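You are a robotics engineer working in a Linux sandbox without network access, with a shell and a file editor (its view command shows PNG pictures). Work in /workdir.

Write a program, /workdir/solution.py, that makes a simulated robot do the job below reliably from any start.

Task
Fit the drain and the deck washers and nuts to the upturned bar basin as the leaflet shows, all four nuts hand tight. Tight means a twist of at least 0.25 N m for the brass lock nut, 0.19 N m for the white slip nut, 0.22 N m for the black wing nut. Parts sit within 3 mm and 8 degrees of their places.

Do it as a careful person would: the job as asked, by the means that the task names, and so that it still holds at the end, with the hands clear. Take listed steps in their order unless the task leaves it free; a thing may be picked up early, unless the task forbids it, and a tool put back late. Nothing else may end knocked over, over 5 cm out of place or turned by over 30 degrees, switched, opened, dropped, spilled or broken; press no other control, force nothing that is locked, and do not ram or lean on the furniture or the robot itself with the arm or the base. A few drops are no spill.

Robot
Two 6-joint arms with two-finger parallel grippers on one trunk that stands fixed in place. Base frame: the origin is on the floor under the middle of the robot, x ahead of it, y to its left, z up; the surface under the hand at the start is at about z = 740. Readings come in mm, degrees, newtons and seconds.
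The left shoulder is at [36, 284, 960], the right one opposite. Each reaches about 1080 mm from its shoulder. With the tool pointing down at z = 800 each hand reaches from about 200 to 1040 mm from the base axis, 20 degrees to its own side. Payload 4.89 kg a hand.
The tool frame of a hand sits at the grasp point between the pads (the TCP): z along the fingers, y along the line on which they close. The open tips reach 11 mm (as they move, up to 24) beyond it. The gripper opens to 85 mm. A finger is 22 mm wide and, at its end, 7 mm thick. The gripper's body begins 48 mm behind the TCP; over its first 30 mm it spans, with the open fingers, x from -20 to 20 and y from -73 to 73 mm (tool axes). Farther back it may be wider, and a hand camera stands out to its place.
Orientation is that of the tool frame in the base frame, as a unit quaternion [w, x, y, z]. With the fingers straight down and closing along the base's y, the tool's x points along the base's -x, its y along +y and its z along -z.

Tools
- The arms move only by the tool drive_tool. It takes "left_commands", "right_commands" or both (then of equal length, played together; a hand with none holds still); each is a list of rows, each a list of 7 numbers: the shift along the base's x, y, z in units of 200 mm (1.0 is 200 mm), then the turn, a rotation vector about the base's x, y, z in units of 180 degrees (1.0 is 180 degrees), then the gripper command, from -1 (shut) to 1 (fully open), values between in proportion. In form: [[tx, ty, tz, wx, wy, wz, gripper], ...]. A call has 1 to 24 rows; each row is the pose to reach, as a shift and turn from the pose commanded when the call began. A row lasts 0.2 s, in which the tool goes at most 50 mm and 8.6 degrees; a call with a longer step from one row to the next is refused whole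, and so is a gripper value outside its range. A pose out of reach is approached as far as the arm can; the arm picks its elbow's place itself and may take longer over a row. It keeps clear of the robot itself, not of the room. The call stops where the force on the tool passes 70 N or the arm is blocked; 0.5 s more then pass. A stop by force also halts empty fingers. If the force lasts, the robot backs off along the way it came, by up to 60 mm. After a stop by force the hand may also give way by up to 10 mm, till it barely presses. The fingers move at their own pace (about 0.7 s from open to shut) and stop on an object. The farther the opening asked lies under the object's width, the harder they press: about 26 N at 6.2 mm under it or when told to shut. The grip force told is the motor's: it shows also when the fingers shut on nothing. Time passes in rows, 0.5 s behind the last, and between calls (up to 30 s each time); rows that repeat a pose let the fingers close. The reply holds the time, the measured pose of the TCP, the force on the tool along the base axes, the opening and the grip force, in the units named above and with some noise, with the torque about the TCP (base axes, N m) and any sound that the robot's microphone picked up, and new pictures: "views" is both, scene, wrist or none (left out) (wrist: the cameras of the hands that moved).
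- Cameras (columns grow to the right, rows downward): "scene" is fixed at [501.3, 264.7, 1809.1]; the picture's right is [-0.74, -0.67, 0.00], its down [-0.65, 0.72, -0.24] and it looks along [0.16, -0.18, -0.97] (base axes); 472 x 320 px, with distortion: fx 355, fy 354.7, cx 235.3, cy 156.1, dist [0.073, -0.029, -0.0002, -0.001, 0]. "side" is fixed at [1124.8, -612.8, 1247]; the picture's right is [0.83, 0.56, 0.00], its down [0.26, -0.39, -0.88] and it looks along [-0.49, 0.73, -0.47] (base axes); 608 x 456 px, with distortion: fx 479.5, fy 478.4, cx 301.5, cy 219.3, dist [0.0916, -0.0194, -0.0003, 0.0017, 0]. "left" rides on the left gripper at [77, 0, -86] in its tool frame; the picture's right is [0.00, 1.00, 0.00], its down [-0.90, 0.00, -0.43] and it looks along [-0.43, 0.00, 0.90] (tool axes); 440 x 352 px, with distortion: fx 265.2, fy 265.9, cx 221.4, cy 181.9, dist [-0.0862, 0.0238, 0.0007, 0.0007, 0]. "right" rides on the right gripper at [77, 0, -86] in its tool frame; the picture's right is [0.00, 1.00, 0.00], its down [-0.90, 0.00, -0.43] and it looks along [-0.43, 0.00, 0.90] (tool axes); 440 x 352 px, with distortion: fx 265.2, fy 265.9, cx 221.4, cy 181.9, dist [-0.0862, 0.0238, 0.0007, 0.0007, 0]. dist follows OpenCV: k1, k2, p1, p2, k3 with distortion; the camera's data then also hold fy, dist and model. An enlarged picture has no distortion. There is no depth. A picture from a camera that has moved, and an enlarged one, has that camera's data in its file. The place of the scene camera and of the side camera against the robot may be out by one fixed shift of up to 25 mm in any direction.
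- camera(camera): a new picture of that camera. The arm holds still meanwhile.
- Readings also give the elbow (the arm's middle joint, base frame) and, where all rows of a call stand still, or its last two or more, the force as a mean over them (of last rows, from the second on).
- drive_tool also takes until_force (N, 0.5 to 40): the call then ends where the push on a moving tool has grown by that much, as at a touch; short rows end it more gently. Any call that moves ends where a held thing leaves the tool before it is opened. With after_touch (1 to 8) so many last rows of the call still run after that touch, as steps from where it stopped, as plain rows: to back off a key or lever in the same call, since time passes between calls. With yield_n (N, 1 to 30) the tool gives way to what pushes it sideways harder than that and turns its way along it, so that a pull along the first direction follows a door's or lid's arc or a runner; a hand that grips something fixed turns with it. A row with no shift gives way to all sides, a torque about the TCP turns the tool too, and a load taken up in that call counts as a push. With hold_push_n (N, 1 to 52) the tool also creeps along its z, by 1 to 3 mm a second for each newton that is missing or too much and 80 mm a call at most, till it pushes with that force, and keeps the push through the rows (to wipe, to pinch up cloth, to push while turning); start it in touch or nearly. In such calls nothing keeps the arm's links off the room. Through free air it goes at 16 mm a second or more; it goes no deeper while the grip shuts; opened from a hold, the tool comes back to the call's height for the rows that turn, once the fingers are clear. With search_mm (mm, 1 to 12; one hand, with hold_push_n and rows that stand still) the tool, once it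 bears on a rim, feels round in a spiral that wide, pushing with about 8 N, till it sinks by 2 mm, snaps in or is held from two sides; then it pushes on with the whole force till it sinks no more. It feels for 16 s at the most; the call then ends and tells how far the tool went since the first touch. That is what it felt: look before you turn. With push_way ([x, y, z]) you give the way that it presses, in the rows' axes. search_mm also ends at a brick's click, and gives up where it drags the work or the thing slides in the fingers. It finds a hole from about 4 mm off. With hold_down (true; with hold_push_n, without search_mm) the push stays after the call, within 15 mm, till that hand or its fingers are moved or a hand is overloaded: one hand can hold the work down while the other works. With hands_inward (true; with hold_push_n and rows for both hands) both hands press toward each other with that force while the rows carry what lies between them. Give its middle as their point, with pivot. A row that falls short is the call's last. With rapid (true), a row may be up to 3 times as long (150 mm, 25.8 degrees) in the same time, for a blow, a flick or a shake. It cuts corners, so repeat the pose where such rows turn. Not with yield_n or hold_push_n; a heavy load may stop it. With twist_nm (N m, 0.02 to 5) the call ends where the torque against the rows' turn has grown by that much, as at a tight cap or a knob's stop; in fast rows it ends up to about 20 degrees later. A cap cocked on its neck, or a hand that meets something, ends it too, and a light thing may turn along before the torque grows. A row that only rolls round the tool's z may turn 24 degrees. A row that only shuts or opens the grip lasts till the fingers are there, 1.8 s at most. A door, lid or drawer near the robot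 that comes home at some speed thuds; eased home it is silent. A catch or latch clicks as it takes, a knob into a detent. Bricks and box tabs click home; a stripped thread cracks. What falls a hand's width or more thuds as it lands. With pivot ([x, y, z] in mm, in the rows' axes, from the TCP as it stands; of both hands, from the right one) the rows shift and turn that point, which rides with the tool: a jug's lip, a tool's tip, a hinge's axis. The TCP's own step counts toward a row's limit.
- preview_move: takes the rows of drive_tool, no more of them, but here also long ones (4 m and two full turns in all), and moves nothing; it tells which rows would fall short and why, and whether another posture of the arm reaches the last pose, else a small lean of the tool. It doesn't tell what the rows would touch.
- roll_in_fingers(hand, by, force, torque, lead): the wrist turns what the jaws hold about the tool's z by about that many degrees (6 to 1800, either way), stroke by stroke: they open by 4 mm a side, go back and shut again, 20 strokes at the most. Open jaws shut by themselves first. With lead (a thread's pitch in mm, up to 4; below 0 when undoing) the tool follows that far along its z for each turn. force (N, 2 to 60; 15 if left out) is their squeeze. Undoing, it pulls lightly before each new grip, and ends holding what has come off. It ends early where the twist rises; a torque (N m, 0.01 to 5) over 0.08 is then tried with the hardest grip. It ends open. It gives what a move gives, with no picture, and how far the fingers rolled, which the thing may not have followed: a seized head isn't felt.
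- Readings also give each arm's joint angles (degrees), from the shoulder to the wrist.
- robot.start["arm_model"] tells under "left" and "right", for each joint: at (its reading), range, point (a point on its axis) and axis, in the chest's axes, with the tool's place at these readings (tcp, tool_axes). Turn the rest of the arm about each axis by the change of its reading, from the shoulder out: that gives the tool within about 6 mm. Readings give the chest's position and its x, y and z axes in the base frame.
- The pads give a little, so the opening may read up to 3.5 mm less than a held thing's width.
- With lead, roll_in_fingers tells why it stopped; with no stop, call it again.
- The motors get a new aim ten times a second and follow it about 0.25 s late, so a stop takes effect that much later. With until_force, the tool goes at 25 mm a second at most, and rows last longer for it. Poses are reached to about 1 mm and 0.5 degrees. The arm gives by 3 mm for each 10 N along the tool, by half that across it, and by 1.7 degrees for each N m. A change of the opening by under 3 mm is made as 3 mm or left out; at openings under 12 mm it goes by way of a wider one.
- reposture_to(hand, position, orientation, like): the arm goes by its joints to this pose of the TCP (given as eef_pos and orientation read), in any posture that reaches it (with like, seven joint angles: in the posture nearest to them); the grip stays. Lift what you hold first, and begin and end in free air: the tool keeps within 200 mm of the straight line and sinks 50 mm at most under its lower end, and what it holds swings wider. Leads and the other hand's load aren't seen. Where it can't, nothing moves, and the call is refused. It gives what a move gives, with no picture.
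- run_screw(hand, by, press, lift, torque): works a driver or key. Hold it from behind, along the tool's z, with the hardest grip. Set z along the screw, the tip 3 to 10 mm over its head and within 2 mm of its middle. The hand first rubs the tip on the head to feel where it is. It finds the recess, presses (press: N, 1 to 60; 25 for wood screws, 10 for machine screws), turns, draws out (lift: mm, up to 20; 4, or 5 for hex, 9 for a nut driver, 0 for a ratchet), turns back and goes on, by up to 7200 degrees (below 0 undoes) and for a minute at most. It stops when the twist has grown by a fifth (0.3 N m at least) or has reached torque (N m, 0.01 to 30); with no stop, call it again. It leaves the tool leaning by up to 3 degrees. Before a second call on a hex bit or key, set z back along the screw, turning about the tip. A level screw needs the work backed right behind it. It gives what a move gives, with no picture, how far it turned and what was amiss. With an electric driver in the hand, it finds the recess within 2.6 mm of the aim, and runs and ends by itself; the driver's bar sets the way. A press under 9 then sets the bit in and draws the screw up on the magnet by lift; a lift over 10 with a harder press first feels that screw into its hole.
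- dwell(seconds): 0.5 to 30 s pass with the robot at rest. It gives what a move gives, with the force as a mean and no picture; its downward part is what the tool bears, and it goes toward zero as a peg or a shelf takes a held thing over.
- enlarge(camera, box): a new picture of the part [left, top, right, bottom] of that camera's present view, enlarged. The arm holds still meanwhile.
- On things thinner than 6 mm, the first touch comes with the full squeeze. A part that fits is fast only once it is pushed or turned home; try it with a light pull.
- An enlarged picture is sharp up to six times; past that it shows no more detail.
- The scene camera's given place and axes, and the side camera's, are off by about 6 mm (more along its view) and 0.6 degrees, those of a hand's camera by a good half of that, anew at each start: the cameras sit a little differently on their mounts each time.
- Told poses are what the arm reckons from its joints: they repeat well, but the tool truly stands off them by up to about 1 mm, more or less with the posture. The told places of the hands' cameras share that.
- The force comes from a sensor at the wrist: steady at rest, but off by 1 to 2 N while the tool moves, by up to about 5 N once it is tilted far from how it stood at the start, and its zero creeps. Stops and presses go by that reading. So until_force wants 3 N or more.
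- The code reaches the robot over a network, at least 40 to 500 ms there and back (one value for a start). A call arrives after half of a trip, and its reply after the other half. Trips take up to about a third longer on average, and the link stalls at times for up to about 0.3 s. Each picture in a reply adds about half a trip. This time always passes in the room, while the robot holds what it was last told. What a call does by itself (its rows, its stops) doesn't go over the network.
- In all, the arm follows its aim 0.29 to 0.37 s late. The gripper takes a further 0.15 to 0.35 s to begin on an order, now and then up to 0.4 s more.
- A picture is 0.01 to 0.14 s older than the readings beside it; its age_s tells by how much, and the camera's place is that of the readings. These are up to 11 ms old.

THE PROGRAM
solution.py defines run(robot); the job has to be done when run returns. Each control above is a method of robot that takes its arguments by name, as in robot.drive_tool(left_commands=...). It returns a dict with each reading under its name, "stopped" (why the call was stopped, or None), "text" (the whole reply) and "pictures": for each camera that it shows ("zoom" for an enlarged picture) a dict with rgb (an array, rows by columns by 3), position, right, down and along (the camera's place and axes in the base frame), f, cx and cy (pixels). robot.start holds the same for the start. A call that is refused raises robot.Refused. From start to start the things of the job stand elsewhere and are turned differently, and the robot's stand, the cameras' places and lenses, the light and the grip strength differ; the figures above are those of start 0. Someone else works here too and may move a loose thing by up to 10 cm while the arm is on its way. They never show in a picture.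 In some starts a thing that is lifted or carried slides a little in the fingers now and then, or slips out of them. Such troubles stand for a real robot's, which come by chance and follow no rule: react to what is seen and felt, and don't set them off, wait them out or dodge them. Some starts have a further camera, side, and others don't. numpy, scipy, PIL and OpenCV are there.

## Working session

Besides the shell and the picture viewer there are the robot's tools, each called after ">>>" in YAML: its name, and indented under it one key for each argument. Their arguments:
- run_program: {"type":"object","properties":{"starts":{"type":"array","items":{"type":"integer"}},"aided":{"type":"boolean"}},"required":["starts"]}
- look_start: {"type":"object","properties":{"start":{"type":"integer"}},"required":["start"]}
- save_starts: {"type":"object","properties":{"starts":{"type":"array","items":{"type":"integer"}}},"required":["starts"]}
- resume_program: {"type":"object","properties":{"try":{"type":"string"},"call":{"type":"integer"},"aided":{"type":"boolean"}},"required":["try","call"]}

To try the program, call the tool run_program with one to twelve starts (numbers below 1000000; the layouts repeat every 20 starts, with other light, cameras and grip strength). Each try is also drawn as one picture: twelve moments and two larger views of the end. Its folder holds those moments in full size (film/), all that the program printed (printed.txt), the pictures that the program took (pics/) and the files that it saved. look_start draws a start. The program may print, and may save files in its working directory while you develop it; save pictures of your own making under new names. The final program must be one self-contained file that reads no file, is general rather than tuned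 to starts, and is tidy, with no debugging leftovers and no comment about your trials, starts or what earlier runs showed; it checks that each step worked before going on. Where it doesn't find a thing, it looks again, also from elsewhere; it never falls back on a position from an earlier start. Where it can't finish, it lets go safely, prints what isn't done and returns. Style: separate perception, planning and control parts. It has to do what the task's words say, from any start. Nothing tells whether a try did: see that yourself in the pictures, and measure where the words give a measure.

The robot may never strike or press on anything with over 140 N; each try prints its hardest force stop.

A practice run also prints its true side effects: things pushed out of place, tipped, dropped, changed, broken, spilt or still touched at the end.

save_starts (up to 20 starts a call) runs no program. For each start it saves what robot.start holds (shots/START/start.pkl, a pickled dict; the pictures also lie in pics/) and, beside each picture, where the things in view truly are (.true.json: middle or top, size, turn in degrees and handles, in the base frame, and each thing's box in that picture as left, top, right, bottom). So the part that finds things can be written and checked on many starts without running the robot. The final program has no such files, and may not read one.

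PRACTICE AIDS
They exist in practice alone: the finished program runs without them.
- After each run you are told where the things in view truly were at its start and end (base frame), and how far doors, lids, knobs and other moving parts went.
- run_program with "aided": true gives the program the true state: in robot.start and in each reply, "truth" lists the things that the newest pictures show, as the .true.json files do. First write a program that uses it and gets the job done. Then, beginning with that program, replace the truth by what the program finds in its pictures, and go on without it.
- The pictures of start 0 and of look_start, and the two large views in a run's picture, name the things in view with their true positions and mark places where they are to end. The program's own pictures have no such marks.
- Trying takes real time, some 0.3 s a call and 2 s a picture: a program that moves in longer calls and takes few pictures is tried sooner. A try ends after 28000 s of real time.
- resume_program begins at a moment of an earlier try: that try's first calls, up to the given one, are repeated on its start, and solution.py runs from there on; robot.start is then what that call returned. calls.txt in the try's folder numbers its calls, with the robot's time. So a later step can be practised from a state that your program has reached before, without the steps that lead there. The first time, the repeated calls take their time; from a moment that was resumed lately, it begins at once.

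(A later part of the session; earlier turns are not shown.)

```bash
cd /workdir && cat src/20_perception.py
```

```text
# ======================================================================================
# Perception
# ======================================================================================

@dataclass(eq=False)
class Ring:
    """A round thing as it was seen: the middle and the outward normal of its top face."""
    kind: Kind
    centre: np.ndarray
    axis: np.ndarray = field(default_factory=UP.copy)
    support: float = 0.0    # the share of its edges that the picture shows
    wings: float = 0.0      # the heading of a wing nut's wings

    @property
    def foot(self):
        return self.centre - self.kind.height * self.axis

    @property
    def tilt(self):
        return angle_between(self.axis, UP)

    def circle(self, radius, count=96, below=0.0):
        """Points and tangents of a circle about its axis."""
        turn = np.linspace(0.0, 2 * np.pi, count, endpoint=False)
        frame = swing(UP, self.axis)
        spokes = np.c_[np.cos(turn), np.sin(turn), 0 * turn] @ frame.T
        return self.centre - below * self.axis + radius * spokes, np.cross(self.axis, spokes)


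def told_pose(picture):
    """Where the robot says that the camera of this picture is."""
    left, _, right = np.linalg.svd(np.array([picture["right"], picture["down"], picture["along"]]).T)
    return Pose(np.array(picture["position"], float), left @ right)


class View:
    """An enlarged (hence undistorted) picture and the place of its camera."""

    def __init__(self, picture, correction=np.zeros(6)):
        self.told = told_pose(picture)
        self.focal = float(picture["f"])
        self.middle = np.array([picture["cx"], picture["cy"]], float)
        self.rgb = np.asarray(picture["rgb"], np.float32)
        self.correct(correction)
        smooth = cv2.GaussianBlur(np.sqrt(self.rgb + 4.0), (0, 0), 1.0)
        self.slopes = [cv2.Sobel(smooth, cv2.CV_32F, dx, 1 - dx) / 8 for dx in (1, 0)]
        self.grain = max(0.012, float(np.median(np.linalg.norm(self.slopes[0], axis=2))))

    def correct(self, correction):
        """Apply a shift and a turn of the camera on its mount."""
        self.camera = Pose(self.told.to_base(correction[:3]), self.told.R @ rotation(correction[3:]))

    def project(self, points):
        local = self.camera.to_local(points)
        return local[..., :2] / np.maximum(local[..., 2:], 1.0) * self.focal + self.middle

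    def on_level(self, pixels, z):
        """Where the rays of these pixels meet a level plane."""
        rays = np.c_[(np.asarray(pixels, float) - self.middle) / self.focal, np.ones(len(pixels))] @ self.camera.R.T
        return self.camera.p + rays * ((z - self.camera.p[2]) / np.minimum(rays[:, 2:], -0.2))

    def shows(self, pixels, margin=2.0):
        size = np.array(self.rgb.shape[1::-1]) - 1
        return np.all((pixels >= margin) & (pixels <= size - margin), axis=-1)

    def pixels_per_mm(self, point):
        return self.focal / np.linalg.norm(point - self.camera.p)

    @staticmethod
    def sample(image, pixels):
        grid = np.ascontiguousarray(pixels, np.float32)
        values = cv2.remap(image, grid if grid.ndim == 3 else grid[None], None, cv2.INTER_LINEAR,
                           borderMode=cv2.BORDER_REPLICATE)
        return values if grid.ndim == 3 else values[0]

    def colour_at(self, points):
        return np.median(self.sample(self.rgb, self.project(points)), axis=0) + 2.0

    def slope_along(self, pixels, normals):
        """The colour gradient at these pixels, in the given directions."""
        return sum(self.sample(self.slopes[i], pixels) * normals[..., i, None] for i in range(2))

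    def outline(self, ring):
        """Pixels of the ring's edges, and the edges' normals in the picture.  On a thin ring of
        one even colour, a wall that faces the camera shows its lower edge and not its upper."""
        points, tangents = map(np.vstack, zip(*(ring.circle(radius) for radius in ring.kind.edges)))
        if ring.kind.on_rail and ring.kind.tint != "steel":
            outward = np.repeat([1.0, -1.0], len(points) // 2)
            facing = outward * (np.cross(tangents, ring.axis) * unit(self.camera.p - points)).sum(axis=1)
            points = points - np.clip(facing / 0.02, 0.0, 1.0)[:, None] * ring.kind.height * ring.axis
        pixels = self.project(points)
        along = unit(self.project(points + 0.01 * tangents) - pixels + 1e-12)
        return pixels, np.c_[along[:, 1], -along[:, 0]]


def edge_points(view, ring, reach):
    """For points round the ring's edges, the strongest edge within reach (pixels) in the picture."""
    pixels, normals = view.outline(ring)
    steps = np.linspace(-reach, reach, 21)
    strength = np.linalg.norm(view.slope_along(pixels[:, None] + steps[:, None] * normals[:, None],
                                               normals[:, None]), axis=2)
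    peaks = (strength[:, 1:-1] >= strength[:, :-2]) & (strength[:, 1:-1] > strength[:, 2:])
    best = np.argmax(peaks * strength[:, 1:-1] * (1 - 0.5 * (steps[1:-1] / reach) ** 2), axis=1) + 1
    rows = np.arange(len(pixels))
    before, peak, after = (strength[rows, best + k] for k in (-1, 0, 1))
    offset = steps[best] + (steps[1] - steps[0]) * 0.5 * (before - after) / np.minimum(before - 2 * peak + after, -1e-9)
    found = pixels + np.clip(offset, -reach, reach)[:, None] * normals
    across = np.linalg.norm(view.slope_along(found, normals[:, ::-1] * [1, -1]), axis=1)
    good = peaks[rows, best - 1] & (peak > 2.5 * view.grain) & (across < 0.6 * peak) & view.shows(pixels, reach)
    return found, normals, good


def edge_misses(view, ring, edges):
    found, normals, good = edges
    return ((view.outline(ring)[0] - found) * normals).sum(axis=1)[good]


def fit_ring(view, guess, level_doubt=5.0, tilt_doubt=0.01, reach=1.5):
    """Pull a ring onto its edges in the picture.  The doubts say how far its height (along its
    axis) and its tilt may be from the guess; reach (mm) how far its edges may be."""
    frame = swing(UP, guess.axis)
    scale = view.pixels_per_mm(guess.centre)
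    noise = max(0.4, 0.1 * scale)

    def ring_at(x):
        return Ring(guess.kind, guess.centre + frame @ x[:3], frame @ rotation([x[3], x[4], 0.0]) @ UP)

    x = np.zeros(5)
    prior = np.diag(1 / np.array([20.0, 20.0, level_doubt, tilt_doubt, tilt_doubt]) ** 2)
    for share in (1.0, 1.0, 0.7, 0.5, 0.4):
        window = max(2.0, reach * share * scale)
        edges = edge_points(view, ring_at(x), window)
        if edges[2].sum() < 12:
            return Ring(guess.kind, guess.centre, guess.axis)
        misses = edge_misses(view, ring_at(x), edges)
        jacobian = np.array([edge_misses(view, ring_at(x + 0.01 * e), edges) - misses for e in np.eye(5)]).T / 0.01
        step = np.zeros(5)
        for width in (0.5 * window, 0.25 * window, max(noise, 0.15 * window)):
            weights = 0.1 / noise ** 2 / (1 + ((misses + jacobian @ step) / width) ** 2) ** 2
            step = -np.linalg.solve(jacobian.T @ (weights[:, None] * jacobian) + prior,
                                    jacobian.T @ (weights * misses) + prior @ x)
        x = x + step
    ring = ring_at(x)
    edges = edge_points(view, ring, max(2.0, 0.6 * scale))
    ring.support = float(np.sum(np.abs(edge_misses(view, ring, edges)) < max(0.7, 0.3 * scale)) / len(edges[2]))
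    return ring


def tint_matches(view, ring):
    """Whether the ring's face has the colour of its kind."""
    kind = ring.kind
    red, green, blue = view.colour_at(ring.circle(kind.face, 48)[0])
    around = view.colour_at(ring.circle(kind.radius + 7.0, 48)[0])[1]
    bore = view.colour_at(ring.circle(0.7 * kind.edges[-1], 48)[0])
    grey = blue > 0.72 * red
    yellow = blue < 0.65 * green and red < 1.7 * green
    dark_bore = bore[1] < 0.7 * green and bore[2] > 0.65 * bore[0]
    return {"black": grey and green < 0.75 * around,
            "white": grey and green > 0.85 * around,
            "steel": grey and green > 0.4 * around,
            "red": red > 1.6 * green and blue > 0.55 * green,
            "brass": yellow,
            "chrome": bore[1] < 1.1 * around,
            "steel bore": grey and dark_bore,
            "brass bore": yellow and dark_bore}[kind.tint]


def ring_peaks(view, guess, span, count):
    """Places in the guess's plane, within span of it, where the picture has edges like the ring's."""
    cell = float(np.clip(0.8 / view.pixels_per_mm(guess.centre), 0.35, 0.9))
    half = int((span + guess.kind.edges[0] + 3) / cell)
    frame = swing(UP, guess.axis)
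    across, down = np.meshgrid(*[np.arange(-half, half + 1) * cell] * 2)
    pixels = view.project(guess.centre + across[..., None] * frame[:, 0] + down[..., None] * frame[:, 1])
    plane = cv2.GaussianBlur(np.sqrt(view.sample(view.rgb, pixels) + 4.0), (0, 0), 0.9)
    dx, dy = (cv2.Sobel(plane, cv2.CV_32F, i, 1 - i) / 8 for i in (1, 0))
    doubled = np.dstack([(dx * dx - dy * dy).sum(axis=2), 2 * (dx * dy).sum(axis=2)])
    doubled *= (view.shows(pixels) / (np.linalg.norm(doubled, axis=2) + (3 * view.grain) ** 2))[..., None]

    size = int((guess.kind.edges[0] + 3) / cell)
    x, y = np.meshgrid(*[np.arange(-size, size + 1) * cell] * 2)
    band = sum(np.exp(-0.5 * ((np.hypot(x, y) - radius) / 0.5) ** 2) / radius for radius in guess.kind.edges)
    turn = 2 * np.arctan2(y, x)
    score = sum(cv2.filter2D(doubled[..., i], -1, (band * wave(turn) / band.sum()).astype(np.float32))
                for i, wave in enumerate((np.cos, np.sin)))
    score[np.hypot(across, down) > span] = 0
    rings = []
    for _ in range(count):
        row, column = np.unravel_index(np.argmax(score), score.shape)
        if score[row, column] < 0.2:
            break
        centre = guess.centre + across[row, column] * frame[:, 0] + down[row, column] * frame[:, 1]
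        rings.append(Ring(guess.kind, centre, guess.axis, float(score[row, column])))
        cv2.circle(score, (int(column), int(row)), int(0.4 * guess.kind.edges[0] / cell), 0, -1)
    return rings


def find_rings(view, guess, span, count=1, level_doubt=6.0, tilt_doubt=8.0):
    """Rings of the guess's kind near it, the clearest first.  Their support is the mean of how
    well the template matched and how much of their edges the fit found."""
    rings = []
    for peak in ring_peaks(view, guess, span, count + 2):
        if peak.support < 0.4 or not tint_matches(view, peak):
            continue
        ring = fit_ring(view, peak, level_doubt, tilt_doubt)
        ring.support = (ring.support + peak.support) / 2
        if view.shows(view.outline(ring)[0]).mean() > 0.85 and tint_matches(view, ring):
            rings.append(ring)
    return apart(rings)[:count]


def apart(rings):
    """The clearest of the rings that are too near each other to be different things."""
    kept = []
    for ring in sorted(rings, key=lambda r: -r.support):
        if all(flat_distance(ring.centre, other.centre) > 25.0 for other in kept):
            kept.append(ring)
    return kept


def measure_ring(view, guess, span=12.0, level_doubt=3.0, tilt_doubt=0.01, any_tint=False):
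    """The ring in a close picture, or None.  Its template is tried at several distances; where it
    is found at about the guess's level, it is drawn toward that level."""
    sight = unit(guess.centre - view.camera.p)
    step = 0.5 * np.linalg.norm(guess.centre - view.camera.p) / guess.kind.edges[0]
    best = None
    for farther in (0.0, step, -step, 2.2 * step, -2.2 * step):
        for peak in ring_peaks(view, Ring(guess.kind, guess.centre + farther * sight, guess.axis), span, 2):
            ring = fit_ring(view, peak, 20.0, tilt_doubt, reach=1.0)
            if (any_tint or tint_matches(view, ring)) and (best is None or ring.support > best.support):
                best = ring
        if best is not None and best.support > 0.7:
            break
    if best is None or best.support < 0.4:
        return None
    sight = best.centre - view.camera.p
    level = best.centre + sight * ((guess.centre - best.centre) @ best.axis) / (sight @ best.axis)
    if np.linalg.norm(level - best.centre) < 0.5 * step:
        return fit_ring(view, Ring(best.kind, level, best.axis), level_doubt, tilt_doubt, reach=0.6)
    return best


def calibrate_camera(views, rings, level):
    """The shift and turn of a hand camera on its mount that make one ring, seen from several poses
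    of the hand, stand in one place at about this level.  Gives them, the place and the worst miss."""
    seen = [view.camera.to_local(ring.centre) for view, ring in zip(views, rings)]

    def misses(x):
        found = []
        for view, local in zip(views, seen):
            view.correct(x[:6])
            miss = swing(local, UP) @ (view.camera.to_local(x[6:]) - local)
            found.append(miss * [1.0, 1.0, 50.0 / np.linalg.norm(local)])
        return np.array(found)

    def residuals(x):
        return np.r_[misses(x).ravel() / 0.3, x[:3] / 4.0, x[3:6] / 0.5, (x[8] - level) / 0.6]

    x = least_squares(residuals, np.r_[np.zeros(6), rings[-1].centre], loss="soft_l1", f_scale=2.0).x
    return x[:6], x[6:], float(np.linalg.norm(misses(x), axis=1).max())


def wing_heading(view, nut):
    """The heading of a wing nut's wings, and how clearly they show."""
    level = Ring(nut.kind, nut.centre - 2.5 * nut.axis, nut.axis)
    shade = np.mean([view.sample(view.rgb, view.project(level.circle(radius, 120)[0]))[:, 1]
                     for radius in (18.0, 19.0, 20.0)], axis=0)
    lighter = np.maximum(shade[:60], shade[60:])
    dark = np.clip(1 - lighter / np.median(lighter), 0.0, None) ** 2
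    spokes = level.circle(1.0, 120)[0][:60] - level.centre
    doubled = dark @ np.exp(2j * np.arctan2(spokes[:, 1], spokes[:, 0]))
    return float(np.degrees(np.angle(doubled)) / 2), float(np.sqrt(dark.max()))


def rail_heading(view, ring):
    """The heading of the straight edges under a ring: that of the rail on which it lies."""
    across, down = np.meshgrid(*[np.arange(-45.0, 45.0, 0.5)] * 2)
    pixels = view.project(ring.foot + np.dstack([across, down, 0 * across]))
    plane = cv2.GaussianBlur(np.sqrt(view.sample(view.rgb, pixels) + 4.0), (0, 0), 1.2)
    slope = (cv2.Sobel(plane, cv2.CV_32F, 1, 0) + 1j * cv2.Sobel(plane, cv2.CV_32F, 0, 1)).sum(axis=2)
    radius = np.hypot(across, down)
    clear = (radius > ring.kind.edges[0] + 4) | (radius < ring.kind.edges[-1] - 4)
    votes = np.abs(slope) * (clear & view.shows(pixels) & (radius < 45))
    turn = np.degrees(np.angle(slope))
    tally = [(votes * (np.abs(wrap(turn - normal, 180.0)) < 4)).sum() for normal in range(0, 180, 2)]
    return float(wrap(2 * np.argmax(tally) + 90.0, 180.0))


def find_parts(view, floor, kinds):
    """Spots in a wide picture where a ring of these kinds may stand upright: for each, the rings
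    that it may be, the clearest first."""
    height, width = view.rgb.shape[:2]
    found = []
    for kind in kinds:
        corners = view.on_level([[0, 0], [width, 0], [0, height], [width, height]], floor + kind.lying_height)
        middle = corners.mean(axis=0)
        span = min(300.0, np.linalg.norm(corners - middle, axis=1).max())
        found += [ring for ring in find_rings(view, Ring(kind, middle), span, 2) if ring.support > 0.42]
    spots = []
    for ring in sorted(found, key=lambda r: -r.support):
        near = 8.0 * view.pixels_per_mm(ring.centre)
        same = [spot for spot in spots if np.linalg.norm(view.project(ring.centre) - view.project(spot[0].centre)) < near]
        if same:
            same[0].append(ring)
        else:
            spots.append([ring])
    return spots
```

```bash
cd /workdir && cat src/30_planning.py
```

```text
# ======================================================================================
# Planning
# ======================================================================================

CAMERA_ON_TOOL = np.array([77.0, 0.0, -86.0])
FULL_GAP = 85.0


def tip_reach(gap):
    """How far the finger tips stand beyond the TCP at this opening."""
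    return float(np.sqrt(57.5 ** 2 - (gap / 2 - 5.5) ** 2) - 33.0)


def box_points(xs, ys, zs, spacing=9.0):
    axes = [np.linspace(low, high, int(np.ceil(abs(high - low) / spacing)) + 1) for low, high in (xs, ys, zs)]
    grid = np.stack(np.meshgrid(*axes, indexing="ij"), axis=-1)
    skin = np.ones(grid.shape[:3], bool)
    skin[1:-1, 1:-1, 1:-1] = False
    return grid[skin]


@lru_cache(maxsize=None)
def hand_points(gap):
    """Points on the skin of a hand with this opening, in its tool frame."""
    tip, half = tip_reach(gap), gap / 2
    knuckle, heel = half + 31.0, 62.5 + gap / 11
    link = [[x, knuckle + (heel - knuckle) * s, tip - 47.0 - 58.0 * s]
            for x in (-12.0, 0.0, 12.0) for s in np.linspace(0.0, 1.0, 8)]
    finger = np.vstack([box_points((-11, 11), (half, half + 7.5), (tip - 6, tip), 5.5),
                        box_points((-11, 11), (half, half + 14), (tip - 37, tip - 7)),
                        box_points((-19, 19), (half - 3, half + 12), (tip - 52, tip - 42), 13.0), link])
    turn = np.radians(np.arange(0, 360, 30))
    wrist = [[42 * np.cos(t), 42 * np.sin(t), z] for t in turn for z in (-95.0, -130.0, -170.0, -210.0)]
    return np.vstack([finger, finger * [1, -1, 1], wrist,
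                      box_points((-20, 20), (-25, 25), (-80, -48), 13.0),
                      box_points((62, 100), (-14, 14), (-121, -85), 13.0),
                      box_points((-58, -35), (-18, 18), (-127, -82), 13.0)])


def ring_points(ring):
    """Points on the skin of a round thing."""
    levels = np.linspace(0.0, ring.kind.height, int(ring.kind.height / 20) + 2)
    return np.vstack([ring.circle(ring.kind.radius, 12, below)[0] for below in levels])


class Kinematics:
    """Which poses an arm reaches, in the posture that it starts in."""
    ROLL_LIMIT = 170.0

    def __init__(self, start, side):
        model = start["arm_model"][side]
        chest = Pose(np.array(start["chest position"], float), np.array(start["chest axes"], float).T)
        point, axis = chest.to_base(model["point"]), np.array(model["axis"]) @ chest.R.T
        tool = Pose(chest.to_base(model["tcp"]), chest.R @ np.array(model["tool_axes"]).T)
        wrist = point[6] + axis[6] * ((point[5] - point[6]) @ axis[6])
        across = axis[1]
        self.base = point[0]
        self.hand_length = float(np.linalg.norm(tool.p - wrist))
        self.wrist_length = float(np.linalg.norm(wrist - point[5]))
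        self.side_offset = float((wrist - self.base) @ across)
        self.length = sum(np.linalg.norm(np.cross(point[b] - point[a], across)) for a, b in ((1, 3), (3, 4)))
        self.wrist_sign = np.sign((wrist - point[5]) @ np.cross(tool.R[:, 2], across))
        self.roll_sign = np.sign(axis[6] @ tool.R[:, 2])
        self.roll_zero = 0.0
        self.roll_zero = model["at"][6] - self.posture(tool)[1]

    def posture(self, pose):
        """How much reach is to spare at this pose (below 0: not reached), and the last joint's angle."""
        wrist = pose.p - self.hand_length * pose.R[:, 2] - self.base
        out = np.hypot(wrist[0], wrist[1])
        if out < 200.0:
            return -1.0, 0.0
        across = direction(heading(wrist) - np.degrees(np.arcsin(self.side_offset / out)) + 90.0)
        link = self.wrist_sign * np.cross(pose.R[:, 2], across)
        if np.linalg.norm(link) < 0.35:
            return -1.0, 0.0
        span = np.linalg.norm(np.cross(wrist - self.wrist_length * unit(link), across))
        roll = np.degrees(np.arctan2(link @ pose.R[:, 1], -link @ pose.R[:, 0]))
        return min(self.length - span, span - 200.0), wrap(self.roll_zero + self.roll_sign * roll)

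    def reaches(self, poses, spare=10.0):
        """Whether the arm can go through these poses, one after the other."""
        slack, roll = np.array([self.posture(pose) for pose in poses]).T
        return bool(slack.min() >= spare and np.abs(roll).max() <= self.ROLL_LIMIT
                    and np.all(np.abs(np.diff(roll)) < 120.0))


def slab_distance(side, top, rounding=0.0):
    """The distance from a prism, given those from its side and from its top."""
    side, top = side + rounding, top + rounding
    return np.hypot(np.maximum(side, 0), np.maximum(top, 0)) + np.minimum(np.maximum(side, top), 0) - rounding


def oblong_distance(u, v, half_u, half_v, rounding=0.0):
    return slab_distance(np.abs(u) - half_u, np.abs(v) - half_v, rounding)


def ring_distance(ring, points):
    along = (points - ring.centre) @ ring.axis
    out = np.linalg.norm(points - ring.centre - along[:, None] * ring.axis, axis=1)
    top = DRAIN_RIM if ring.kind is DRAIN else 0.0
    return slab_distance(out - ring.kind.radius, np.maximum(along - top, -along - ring.kind.height))


class Scene:
    """What is known to stand on the table, and how near to it a hand would come."""

    def __init__(self):
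        self.floor = TABLE_Z
        self.drain, self.shanks = None, []
        self.loose = []         # parts that are not fitted
        self.fitted = []
        self.rails = []         # a ring that lay on it and a heading each
        self.leaflet = None     # the x of its foot and the y of its two sides

    @property
    def basin(self):
        toward = heading(np.mean([shank.centre for shank in self.shanks], axis=0) - self.drain.centre)
        return Pose(np.r_[self.drain.centre[:2], self.floor], rotation(toward * UP))

    def distances(self, points, ignore=()):
        """The distance of each point from the nearest thing but the table."""
        x, y, height = points[:, 0], points[:, 1], points[:, 2] - self.floor
        found = [np.full(len(points), 500.0)]
        if self.drain is not None:
            u, v, _ = self.basin.to_local(points).T
            taper = 0.06 * height
            found += [slab_distance(oblong_distance(u, v, BOWL_U - taper, BOWL_V - taper, 25.0), height - BOWL_HEIGHT, 14.0),
                      slab_distance(oblong_distance(u - np.mean(DECK_U), v, np.ptp(DECK_U) / 2, DECK_V), height - DECK_HEIGHT),
                      slab_distance(oblong_distance(u, v, 112.0, DECK_V - 2), height - DECK_HEIGHT - 12.0)]
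        for ring in filter(None, [self.drain] + self.shanks + self.fitted + self.loose):
            if ring not in ignore:
                found.append(ring_distance(ring, points))
        for ring, yaw in self.rails:
            u, v, _ = Pose(ring.centre, rotation(yaw * UP)).to_local(points).T
            found.append(slab_distance(oblong_distance(u, v, 45.0, RAIL_HALF_WIDTH), height - RAIL_HEIGHT))
        if self.leaflet is not None:
            foot, right, left = self.leaflet
            found.append(np.max([right - y, y - left, 0.87 * (foot - x) + 0.5 * height, height - 280.0], axis=0))
        return np.min(found, axis=0)

    def clearance(self, poses, points, ignore=()):
        """How near these points of a hand come to anything, the table too, in these poses."""
        placed = np.vstack([pose.to_base(points) for pose in poses])
        return float(min(self.distances(placed, ignore).min(), placed[:, 2].min() - self.floor + 4.0))


def line(start, end, step=40.0, turn_step=8.0, laps=0):
    """Evenly spaced poses after start up to end.  The hand turns about the vertical by the
    shorter way, plus so many laps."""
    twist = wrap(end.yaw - start.yaw) + 360.0 * laps
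    lean = rotvec_of(rotation(-twist * UP) @ end.R @ start.R.T)
    count = int(max(1, np.ceil(np.linalg.norm(end.p - start.p) / step),
                    np.ceil(np.linalg.norm(np.r_[abs(twist) + abs(lean[2]), lean[:2]]) / turn_step)))
    return [Pose(start.p + s * (end.p - start.p), rotation(s * twist * UP) @ rotation(s * lean) @ start.R)
            for s in np.arange(1, count + 1) / count]


def plan_route(scene, kinematics, start, goal, points, margin=14.0):
    """Corner poses of a free way from start to goal, with the laps of its middle leg; or None.
    The hand rises, crosses over and comes down, and draws in where it can't reach so high."""
    lowest = max(start.p[2], goal.p[2])
    for height in [None] + list(lowest + np.arange(0.0, 330.0, 22.0)):
        ends = [start, goal]
        if height is not None:
            ends = [raised(kinematics, pose, height) for pose in ends]
            if None in ends:
                return None
        for laps in (0, 1, -1):
            if kinematics.reaches([ends[0]] + line(*ends, laps=laps), spare=3.0):
                break
        else:
            continue
        if scene.clearance([ends[0]] + line(*ends, step=14.0, laps=laps), points) < margin:
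            continue
        legs = [(start, ends[0]), (goal, ends[1])]
        if all(scene.clearance(line(a, b, step=14.0), points) >= min(margin, scene.clearance([a], points) - 2.0)
               for a, b in legs):
            return [(ends[0], 0), (ends[1], laps), (goal, 0)]
    return None


def raised(kinematics, pose, height):
    inward = unit((kinematics.base - pose.p) * [1, 1, 0])
    for back in np.arange(0.0, 200.0, 15.0):
        candidate = pose.shifted((height - pose.p[2]) * UP + back * inward)
        if kinematics.posture(candidate)[0] >= 4.0:
            return candidate
    return None


def hand_at(point, axes, in_tool):
    """The pose with these axes in which the given point of the tool frame lies at point."""
    return Pose(np.asarray(point, float) - axes @ np.asarray(in_tool, float), axes)


def hand_for(held, centre, yaw):
    """The pose that puts a held ring (given in the tool frame) upright with its top at centre."""
    upright = tool_axes(yaw) @ swing(held.axis, -UP)
    return hand_at(centre, upright, held.centre)


def grip_point(kind, pitch):
    """Where the middle of a gripped part's top face lies in the tool frame."""
    sine, cosine = np.sin(np.radians(pitch)), np.cos(np.radians(pitch))
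    back = (kind.depth - 11.0 * abs(sine) * (kind.depth > 8)) / cosine
    return np.array([0.0, kind.offset, tip_reach(kind.width) - back])


def grasp_pose(ring, yaw, pitch):
    return hand_at(ring.centre, swing(UP, ring.axis) @ tool_axes(yaw, pitch), grip_point(ring.kind, pitch))


def sees(scene, pose, ring, held=None):
    """Whether the camera of a hand in this pose has a free view of the ring's top face."""
    eye = pose.to_base(CAMERA_ON_TOOL)
    rim = ring.circle(ring.kind.edges[0] + 1.0, 8)[0]
    local = pose.to_local(rim) - CAMERA_ON_TOOL
    lean = np.degrees(np.arctan2(-local[:, 0], local[:, 2]))
    if lean.min() < -4.0 or lean.max() > 55.0:
        return False
    rays = np.vstack([rim + s * (eye - rim) for s in np.linspace(0.12, 0.9, 30)])
    if held is not None and ring_distance(held, pose.to_local(rays)).min() < 1.0:
        return False
    return bool(scene.distances(rays, ignore=[ring]).min() > 0.0)


def by_size(limit, step):
    """0, step, -step, 2 step ... up to limit."""
    return sorted(np.arange(-limit, limit + step / 2, step), key=abs)


def calibration_poses(scene, kinematics, ring, points):
    """Poses from which to see a ring near and far, to either side, turned and pitched; or None."""
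    wanted = [(0, 0, (0, 0, 200)), (0, 0, (60, 55, 95)), (0, 0, (60, -55, 95)), (0, 24, (0, 0, 80)),
              (0, 0, (0, 0, 60)), (80, 0, (0, 0, 60)), (-80, 0, (0, 0, 60))]
    for extra in (0.0, 40.0):
        poses = [hand_at(ring.centre, tool_axes(yaw, pitch), np.add(at, extra * UP)) for yaw, pitch, at in wanted]
        if all(kinematics.reaches([pose]) and sees(scene, pose, ring) for pose in poses) \
                and scene.clearance(poses, points) > 25.0:
            return poses
    return None



HOVER = 55.0            # how far over its grasp a hand stops to look
PITCHES = (0.0, 12.0, -12.0, 22.0, -22.0, 30.0)


@dataclass(frozen=True)
class Grasp:
    yaw: float
    pitch: float
    opening: float
    cost: float


def plan_grasp(scene, kinematics, ring, pitch):
    """The best way to take a lying part at this pitch, or None."""
    kind, best = ring.kind, None
    if kind.offset and pitch:
        return None
    for yaw, slack in product(by_size(160.0, 10.0), (7.0,) if kind.offset else (14.0, 7.0)):
        if kind is WING_NUT:
            yaw += wrap(ring.wings - yaw, 10.0)
            if abs(wrap(yaw - ring.wings, 180.0)) > 21.0:
                continue
        pose = grasp_pose(ring, yaw, pitch).shifted((3.0 if kind.offset else 0.0) * ring.axis)
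        way = [pose.shifted(height * ring.axis) for height in (HOVER, 0.6 * HOVER, 0.3 * HOVER, 0.0)]
        if not kinematics.reaches(way[::3]):
            continue
        room = min(scene.clearance(way, hand_points(kind.width + slack), [ring]),
                   scene.clearance([pose], hand_points(kind.width), [ring]))
        cost = abs(yaw) / 60.0 + (14.0 - slack) / 3.0 - min(room, 6.5) + 3.0 * (not sees(scene, way[0], ring))
        if kind is WING_NUT:
            cost += abs(wrap(yaw - ring.wings, 180.0)) / 10.0
        if room > 1.5 and (best is None or cost < best.cost):
            best = Grasp(yaw, pitch, kind.width + slack, cost)
    return best


def as_gripped(kind, pitch):
    """The ring, in the tool frame, that a grasp at this pitch should give."""
    return Ring(kind, grip_point(kind, pitch), tool_axes(0.0, pitch).T @ UP)


def over_post(scene, held, post, height, yaw):
    """The pose in which a held ring is in line with the post, its foot this high over the table."""
    return hand_for(held, np.r_[post.centre[:2], scene.floor + height + held.kind.height], yaw)


def sighting_pose(scene, kinematics, held, post, step, yaw):
    """A pose near the post from which the camera sees it past the held part; or None."""
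    points = np.vstack([hand_points(held.kind.width), ring_points(held)])
    for ahead, lift in sorted(product((0.0, 15.0, 30.0, 45.0, 60.0), (18.0, 30.0, 45.0, 70.0)), key=sum):
        pose = over_post(scene, held, post, step.entry + lift, yaw).shifted(ahead * direction(yaw))
        if kinematics.reaches([pose]) and sees(scene, pose, post, held) and scene.clearance([pose], points) > 12.0:
            return pose
    return None


def plan_seat(scene, kinematics, held, post, step):
    """The yaw in which to put a held part on its post, and how low the hand can take it; or None."""
    best, least = None, np.inf
    hands = [hand_points(held.kind.width + extra) for extra in (0.0, 9.0)]
    for yaw in by_size(160.0, 20.0):
        top = over_post(scene, held, post, step.entry + 18.0, yaw)
        if not kinematics.reaches([top]):
            continue
        room, low = np.inf, None
        for height in np.arange(step.entry + 6.0, step.seat - 1.0, -1.0):
            pose = over_post(scene, held, post, height, yaw)
            if min(scene.clearance([pose], hand) for hand in hands) < 1.5 or not kinematics.reaches([pose]):
                break
            low, room = height, min(room, scene.clearance([pose], hands[1][hands[1][:, 2] < -25.0]))
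        if low is None or low > step.carry:
            continue
        cost = abs(yaw) / 60.0 + (low - step.seat) / 3.0 - min(room, 20.0) / 3.0
        if cost < least and sighting_pose(scene, kinematics, held, post, step, yaw) is not None:
            best, least = (yaw, low), cost
    return best


TURNING_PITCHES = (0.0, 12.0, 22.0, 48.0, 56.0)


@dataclass(frozen=True)
class Strokes:
    """How a hand turns a nut: at this pitch, from yaw first down to yaw last, again and again."""
    kind: Kind
    pitch: float
    first: float = 0.0
    last: float = 0.0

    @property
    def opening(self):
        return 2 * self.kind.radius + 10.0

    def pose(self, top, yaw):
        in_tool = grip_point(self.kind, self.pitch) - (5.0 if self.pitch > 30.0 else 0.0) * UP
        return hand_at(top, tool_axes(yaw, self.pitch), in_tool)


def plan_strokes(scene, kinematics, nut, step, pitch):
    """The longest strokes at this pitch that stay clear of everything, or None."""
    grip = Strokes(nut.kind, pitch)
    tops = [nut.centre, np.r_[nut.centre[:2], scene.floor + step.seat + nut.kind.height]]
    hands = np.vstack([hand_points(nut.kind.width), hand_points(grip.opening)])
    limit = 350.0 if pitch < 30.0 else 80.0
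    runs = [[]]
    for yaw in np.arange(-limit, limit + 1.0, 10.0):
        poses = [grip.pose(top, yaw) for top in tops]
        if kinematics.reaches([grip.pose(tops[0], yaw - 10.0)] + poses) and scene.clearance(poses, hands, [nut]) > 2.0:
            runs[-1].append(yaw)
        else:
            runs.append([])
    run = max(runs, key=lambda yaws: len(yaws) - abs(sum(yaws)) / 1e5)
    least, most = (180.0, 180.0) if nut.kind is WING_NUT else (60.0, 240.0 if pitch == 0.0 else 140.0)
    if not run or run[-1] - run[0] < least:
        return None
    span = min(most, run[-1] - run[0])
    middle = np.clip(0.0, run[0] + span / 2, run[-1] - span / 2) if pitch else np.mean(run)
    return Strokes(nut.kind, pitch, middle + span / 2, middle - span / 2)
```

```bash
cd /workdir && cat src/40_control.py src/50_job.py
```

```text
# ======================================================================================
# Control
# ======================================================================================

class Trouble(Exception):
    """A step did not go as planned; the message says how."""


class Arm:
    """One arm, with its gripper and its camera."""
    MAX_ROWS = 24

    def __init__(self, robot, side):
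        self.robot, self.side = robot, side
        self.kinematics = Kinematics(robot.start, side)
        self.correction = np.zeros(6)       # of the camera on its mount
        self.held = None                    # a Ring in the tool frame
        self._read(robot.start)
        self.aim = self.home = self.pose    # aim is the commanded pose
        self.asked_gap = min(FULL_GAP, self.gap)
        self.lens = robot.start["pictures"][side]
        self.mount = self.pose.inverse().then(told_pose(self.lens))

    def _read(self, reply):
        def reading(name):
            return np.array(reply[f"{self.side}_{name}"], float)

        self.reply = reply
        self.pose = Pose(reading("eef_pos"), Rotation.from_quat(np.roll(reading("orientation"), -1)).as_matrix())
        self.force, self.torque = reading("wrist_force"), reading("torque")
        self.gap, self.squeeze = float(reading("finger_gap")), float(reading("grasp_force"))

    def drive(self, poses, gaps=None, **options):
        """One call through these poses.  Gives why it was stopped, or None."""
        gaps = gaps or [self.asked_gap] * len(poses)
        rows = [[*((pose.p - self.aim.p) / 200.0), *(rotvec_of(pose.R @ self.aim.R.T) / 180.0), 2 * gap / FULL_GAP - 1]
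                for pose, gap in zip(poses, gaps)]
        self._read(self.robot.drive_tool(**{f"{self.side}_commands": np.array(rows).tolist()}, **options))
        stopped = self.reply["stopped"]
        row = re.search(r"row (\d+)", stopped or "")
        self.asked_gap = gaps[min(int(row.group(1)), len(gaps)) - 1 if row else -1]
        self.aim = self.pose if stopped or "hold_push_n" in options else poses[-1]
        return stopped

    def follow(self, poses, **options):
        for first in range(0, len(poses), self.MAX_ROWS):
            stopped = self.drive(poses[first:first + self.MAX_ROWS], **options)
            if stopped:
                return stopped
        return None

    def move(self, goal, step=40.0):
        """Straight to goal through free air."""
        self.move_through(line(self.aim, goal, step))

    def move_through(self, poses):
        stopped = self.follow(poses)
        if stopped:
            raise Trouble(f"the {self.side} arm was stopped: {stopped}")
        error = self.pose.p - self.aim.p
        twist = rotvec_of(self.pose.R @ self.aim.R.T)
        if np.linalg.norm(error) > 5.0 or np.linalg.norm(twist) > 2.5:
            self.aim = self.pose
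            raise Trouble(f"the {self.side} arm fell short of its pose")
        self.aim = Pose(self.aim.p + 0.25 * error, rotation(0.25 * twist) @ self.aim.R)

    def feel(self, goal, force=4.0, step=1.5):
        """Slowly toward goal until something is touched.  Gives whether it was."""
        return self.follow(line(self.aim, goal, step), until_force=force) is not None

    def set_gap(self, gap):
        self.drive([self.aim], [float(np.clip(gap, 0.0, FULL_GAP))])

    def rest(self, seconds=0.5):
        """Stand still, so that force and torque are read as means."""
        self._read(self.robot.dwell(seconds=seconds))

    def snap(self, box):
        reply = self.robot.enlarge(camera=self.side, box=[int(round(edge)) for edge in box])
        view = View(reply["pictures"]["zoom"], self.correction)
        self.pose = view.told.then(self.mount.inverse())
        return view

    def look_at(self, point, half_size):
        """An enlarged picture that shows this much round a point."""
        local = self.pose.to_local(point) - CAMERA_ON_TOOL
        ahead = max(20.0, local @ [-0.43, 0.0, 0.903])
        ray = np.array([local[1], local @ [-0.903, 0.0, -0.43]]) / ahead
        middle = [self.lens["cx"], self.lens["cy"]] + self.lens["f"] * ray * (1 + self.lens["dist"][0] * min(1.0, ray @ ray))
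        limit = np.array(self.lens["rgb"].shape[1::-1]) / 2
        half = limit * np.clip(self.lens["f"] * half_size / ahead / limit[1], 1 / 6, 1.0)
        middle = np.clip(middle, half, 2 * limit - half)
        return self.snap(np.r_[middle - half, middle + half])

    def points(self):
        """The skin of the hand and of what it holds, in the tool frame."""
        hand = hand_points(round(self.gap))
        return hand if self.held is None else np.vstack([hand, ring_points(self.held)])

    def holding(self):
        """The held ring in the base frame."""
        return Ring(self.held.kind, self.pose.to_base(self.held.centre), self.pose.R @ self.held.axis)


# ======================================================================================
# The job
# ======================================================================================

PART_COUNTS = {DECK_WASHER: 2, WING_NUT: 2, GASKET: 1, RED_RING: 1, LOCK_NUT: 1,
               TAIL_WASHER: 1, TAILPIECE: 1, SLIP_NUT: 1}
WIDE_BOX = (96, 30, 346, 230)                   # the part of a hand's picture that its fingers leave free
WIDE_AIM = np.array([-26.0, 0.0, 311.0])        # where the middle of that part looks, in the tool frame
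PATCHES = [(x, y) for y, xs in ((170, (590, 860)), (470, (860, 590)), (-470, (590, 860)), (-170, (860, 590)))
           for x in xs]
MORE_PATCHES = [(x, y) for y, xs in ((0, (720, 520, 930)), (320, (930, 720, 520)), (600, (560, 780)),
                                     (-320, (520, 720, 930)), (-600, (780, 560))) for x in xs]


class Workbench:
    """The two arms and what they know of the table: moving about and looking."""

    def __init__(self, robot):
        self.arms = [Arm(robot, side) for side in ("left", "right")]
        self.scene = Scene()
        self.posts = []         # sightings of the drain and the shanks, until the basin is known
        self.uncorrected = []   # an arm, a view and a ring each, seen before that arm was calibrated

    def travel(self, arm, goal):
        """Take an arm to goal, round whatever stands in the way.  The other arm makes room first."""
        for other in self.arms:
            if other is not arm:
                self.park(other)
        self._route(arm, goal)

    def _route(self, arm, goal):
        route = plan_route(self.scene, arm.kinematics, arm.aim, goal, arm.points())
        if route is None:
            raise Trouble(f"the {arm.side} arm has no free way")
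        poses = [arm.aim]
        for corner, laps in route:
            if corner is not poses[-1] and (laps or np.linalg.norm(corner.p - poses[-1].p) > 0.5
                                            or np.linalg.norm(corner.R - poses[-1].R) > 0.005):
                poses += line(poses[-1], corner, laps=laps) + [corner]
        arm.move_through(poses[1:-1] or [goal])

    def park(self, arm):
        place = np.array([430.0, np.copysign(430.0, arm.kinematics.base[1]), self.scene.floor + 350.0])
        if np.linalg.norm(arm.aim.p - place) > 10.0:
            self._route(arm, Pose(place, tool_axes(0.0)))

    def arms_by_nearness(self, point):
        return sorted(self.arms, key=lambda arm: flat_distance(arm.kinematics.base, point))

    def scan(self, point, yaws=(0.0, 25.0, -25.0)):
        """Look over the table round a point, and bring the scene up to date with what is there."""
        target = np.r_[point[:2], self.scene.floor + 10.0]
        for arm, pitch, yaw in product(self.arms_by_nearness(target), (0.0, 8.0, 16.0, 24.0, 32.0), yaws):
            pose = hand_at(target, tool_axes(yaw, pitch), WIDE_AIM)
            if arm.held is None and arm.kinematics.reaches([pose]) and self.scene.clearance([pose], arm.points()) > 15.0:
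                break
        else:
            return
        self.travel(arm, pose)
        if arm.asked_gap < FULL_GAP:
            arm.set_gap(FULL_GAP)
        view = arm.snap(WIDE_BOX)
        kinds = [kind for kind in PART_COUNTS if self.unfitted(kind)] + ([] if self.scene.drain else [DRAIN, SHANK])
        spots = [spot for spot in find_parts(view, self.scene.floor, kinds)
                 if all(ring_distance(other, spot[0].centre[None])[0] > 8.0 for other in self.scene.fitted)]
        for known in self.scene.loose + self.posts:
            again = [spot for spot in spots for ring in spot
                     if ring.kind is known.kind and flat_distance(ring.centre, known.centre) < 9.0]
            if again:
                spots.remove(again[0])
            elif known in self.scene.loose and view.shows(view.outline(known)[0], 6.0).all() \
                    and sees(self.scene, arm.pose, known):
                self.scene.loose.remove(known)
                spots.append([known])
        for spot in spots:
            self.confirm(arm, spot)

    def confirm(self, arm, guesses):
        """Tell from a closer picture which of these rings is at a spot, and enter it in the scene."""
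        view = arm.look_at(guesses[0].centre, guesses[0].kind.radius + 24.0)
        rings = [measure_ring(view, guess, 10.0, 4.0, 15.0 if len(guess.kind.edges) > 1 else 0.01) for guess in guesses]
        debug("confirm", [(guess.kind.name, guess.support, ring and (ring.centre, ring.tilt, ring.support)) for guess, ring in zip(guesses, rings)])
        rings = [ring for ring in rings if ring is not None and ring.support > (0.65 if ring.kind is TAILPIECE else 0.45)]
        if not rings:
            return
        ring = max(rings, key=lambda r: r.support)
        things = self.posts if ring.kind in (DRAIN, SHANK) else self.scene.loose
        things[:] = [other for other in things
                     if other.kind is not ring.kind or flat_distance(other.centre, ring.centre) > 25.0] + [ring]
        if not arm.correction.any():
            self.uncorrected.append((arm, view, ring))
        if ring.kind is WING_NUT:
            ring.wings = wing_heading(view, ring)[0]
        if ring.kind.on_rail and abs(ring.foot[2] - self.scene.floor - RAIL_HEIGHT) < 8.0 \
                and all(flat_distance(other.centre, ring.centre) > 20.0 for other, _ in self.scene.rails):
            self.scene.rails.append((ring, rail_heading(view, ring)))

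    def unfitted(self, kind):
        return PART_COUNTS[kind] - sum(ring.kind is kind for ring in self.scene.fitted)

    def missing(self):
        return [kind for kind in PART_COUNTS if sum(ring.kind is kind for ring in self.scene.loose) < self.unfitted(kind)]

    def place_basin(self):
        """Take a drain and two shanks that stand as they do on the basin, if such were seen."""
        drains, shanks = ([ring for ring in self.posts if ring.kind is kind] for kind in (DRAIN, SHANK))
        for drain, pair in product(drains, combinations(shanks, 2)):
            if abs(flat_distance(pair[0].centre, pair[1].centre) - 2 * SHANK_V) < 15.0 and all(
                    abs(flat_distance(drain.centre, shank.centre) - np.hypot(SHANK_U, SHANK_V)) < 15.0 for shank in pair):
                self.scene.drain, self.scene.shanks, self.posts = drain, list(pair), []
                return

    def survey(self):
        """Find the basin and all the parts."""
        for number, patch in enumerate(PATCHES + MORE_PATCHES):
            if number >= len(PATCHES) and self.scene.drain and not self.missing():
                return
            self.scan(patch)
            if not self.scene.drain:
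                self.place_basin()
        if not self.scene.drain:
            raise Trouble("the basin was not found")

    def calibrate(self, arm):
        """Find how the hand's camera sits on its mount, from several views of one ring."""
        rings = [ring for ring in self.scene.loose if ring.kind in (DECK_WASHER, SLIP_NUT, RED_RING, GASKET, WING_NUT)
                 and ring.tilt < 8.0] + [self.scene.drain]
        for guess in sorted(rings, key=lambda ring: -ring.support + abs(flat_distance(ring.centre, arm.kinematics.base) - 600.0) / 1000.0):
            poses = calibration_poses(self.scene, arm.kinematics, guess, arm.points())
            if poses is None:
                continue
            views, found = [], []
            for pose in poses:
                self.travel(arm, pose)
                view = arm.look_at(guess.centre, guess.kind.edges[0] + 14.0)
                ring = measure_ring(view, Ring(guess.kind, guess.centre), 16.0, 20.0)
                if ring is None:
                    break
                views.append(view)
                found.append(ring)
            else:
                correction, centre, miss = calibrate_camera(views, found, self.scene.floor + guess.kind.lying_height)
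                debug("calibrated", arm.side, guess.kind.name, correction, centre, miss)
                if miss < 1.3:
                    arm.correction = correction
                    for _, view, ring in (entry for entry in self.uncorrected if entry[0] is arm):
                        local = view.camera.to_local(ring.centre)
                        view.correct(correction)
                        ring.centre = view.camera.to_base(local)
                        level = self.scene.floor + ring.kind.lying_height
                        if ring.kind in (DRAIN, SHANK) or abs(ring.centre[2] - level) < 4.0:
                            ring.centre = view.on_level([view.project(ring.centre)], level)[0]
                    return
        raise Trouble(f"the {arm.side} camera could not be calibrated")
```

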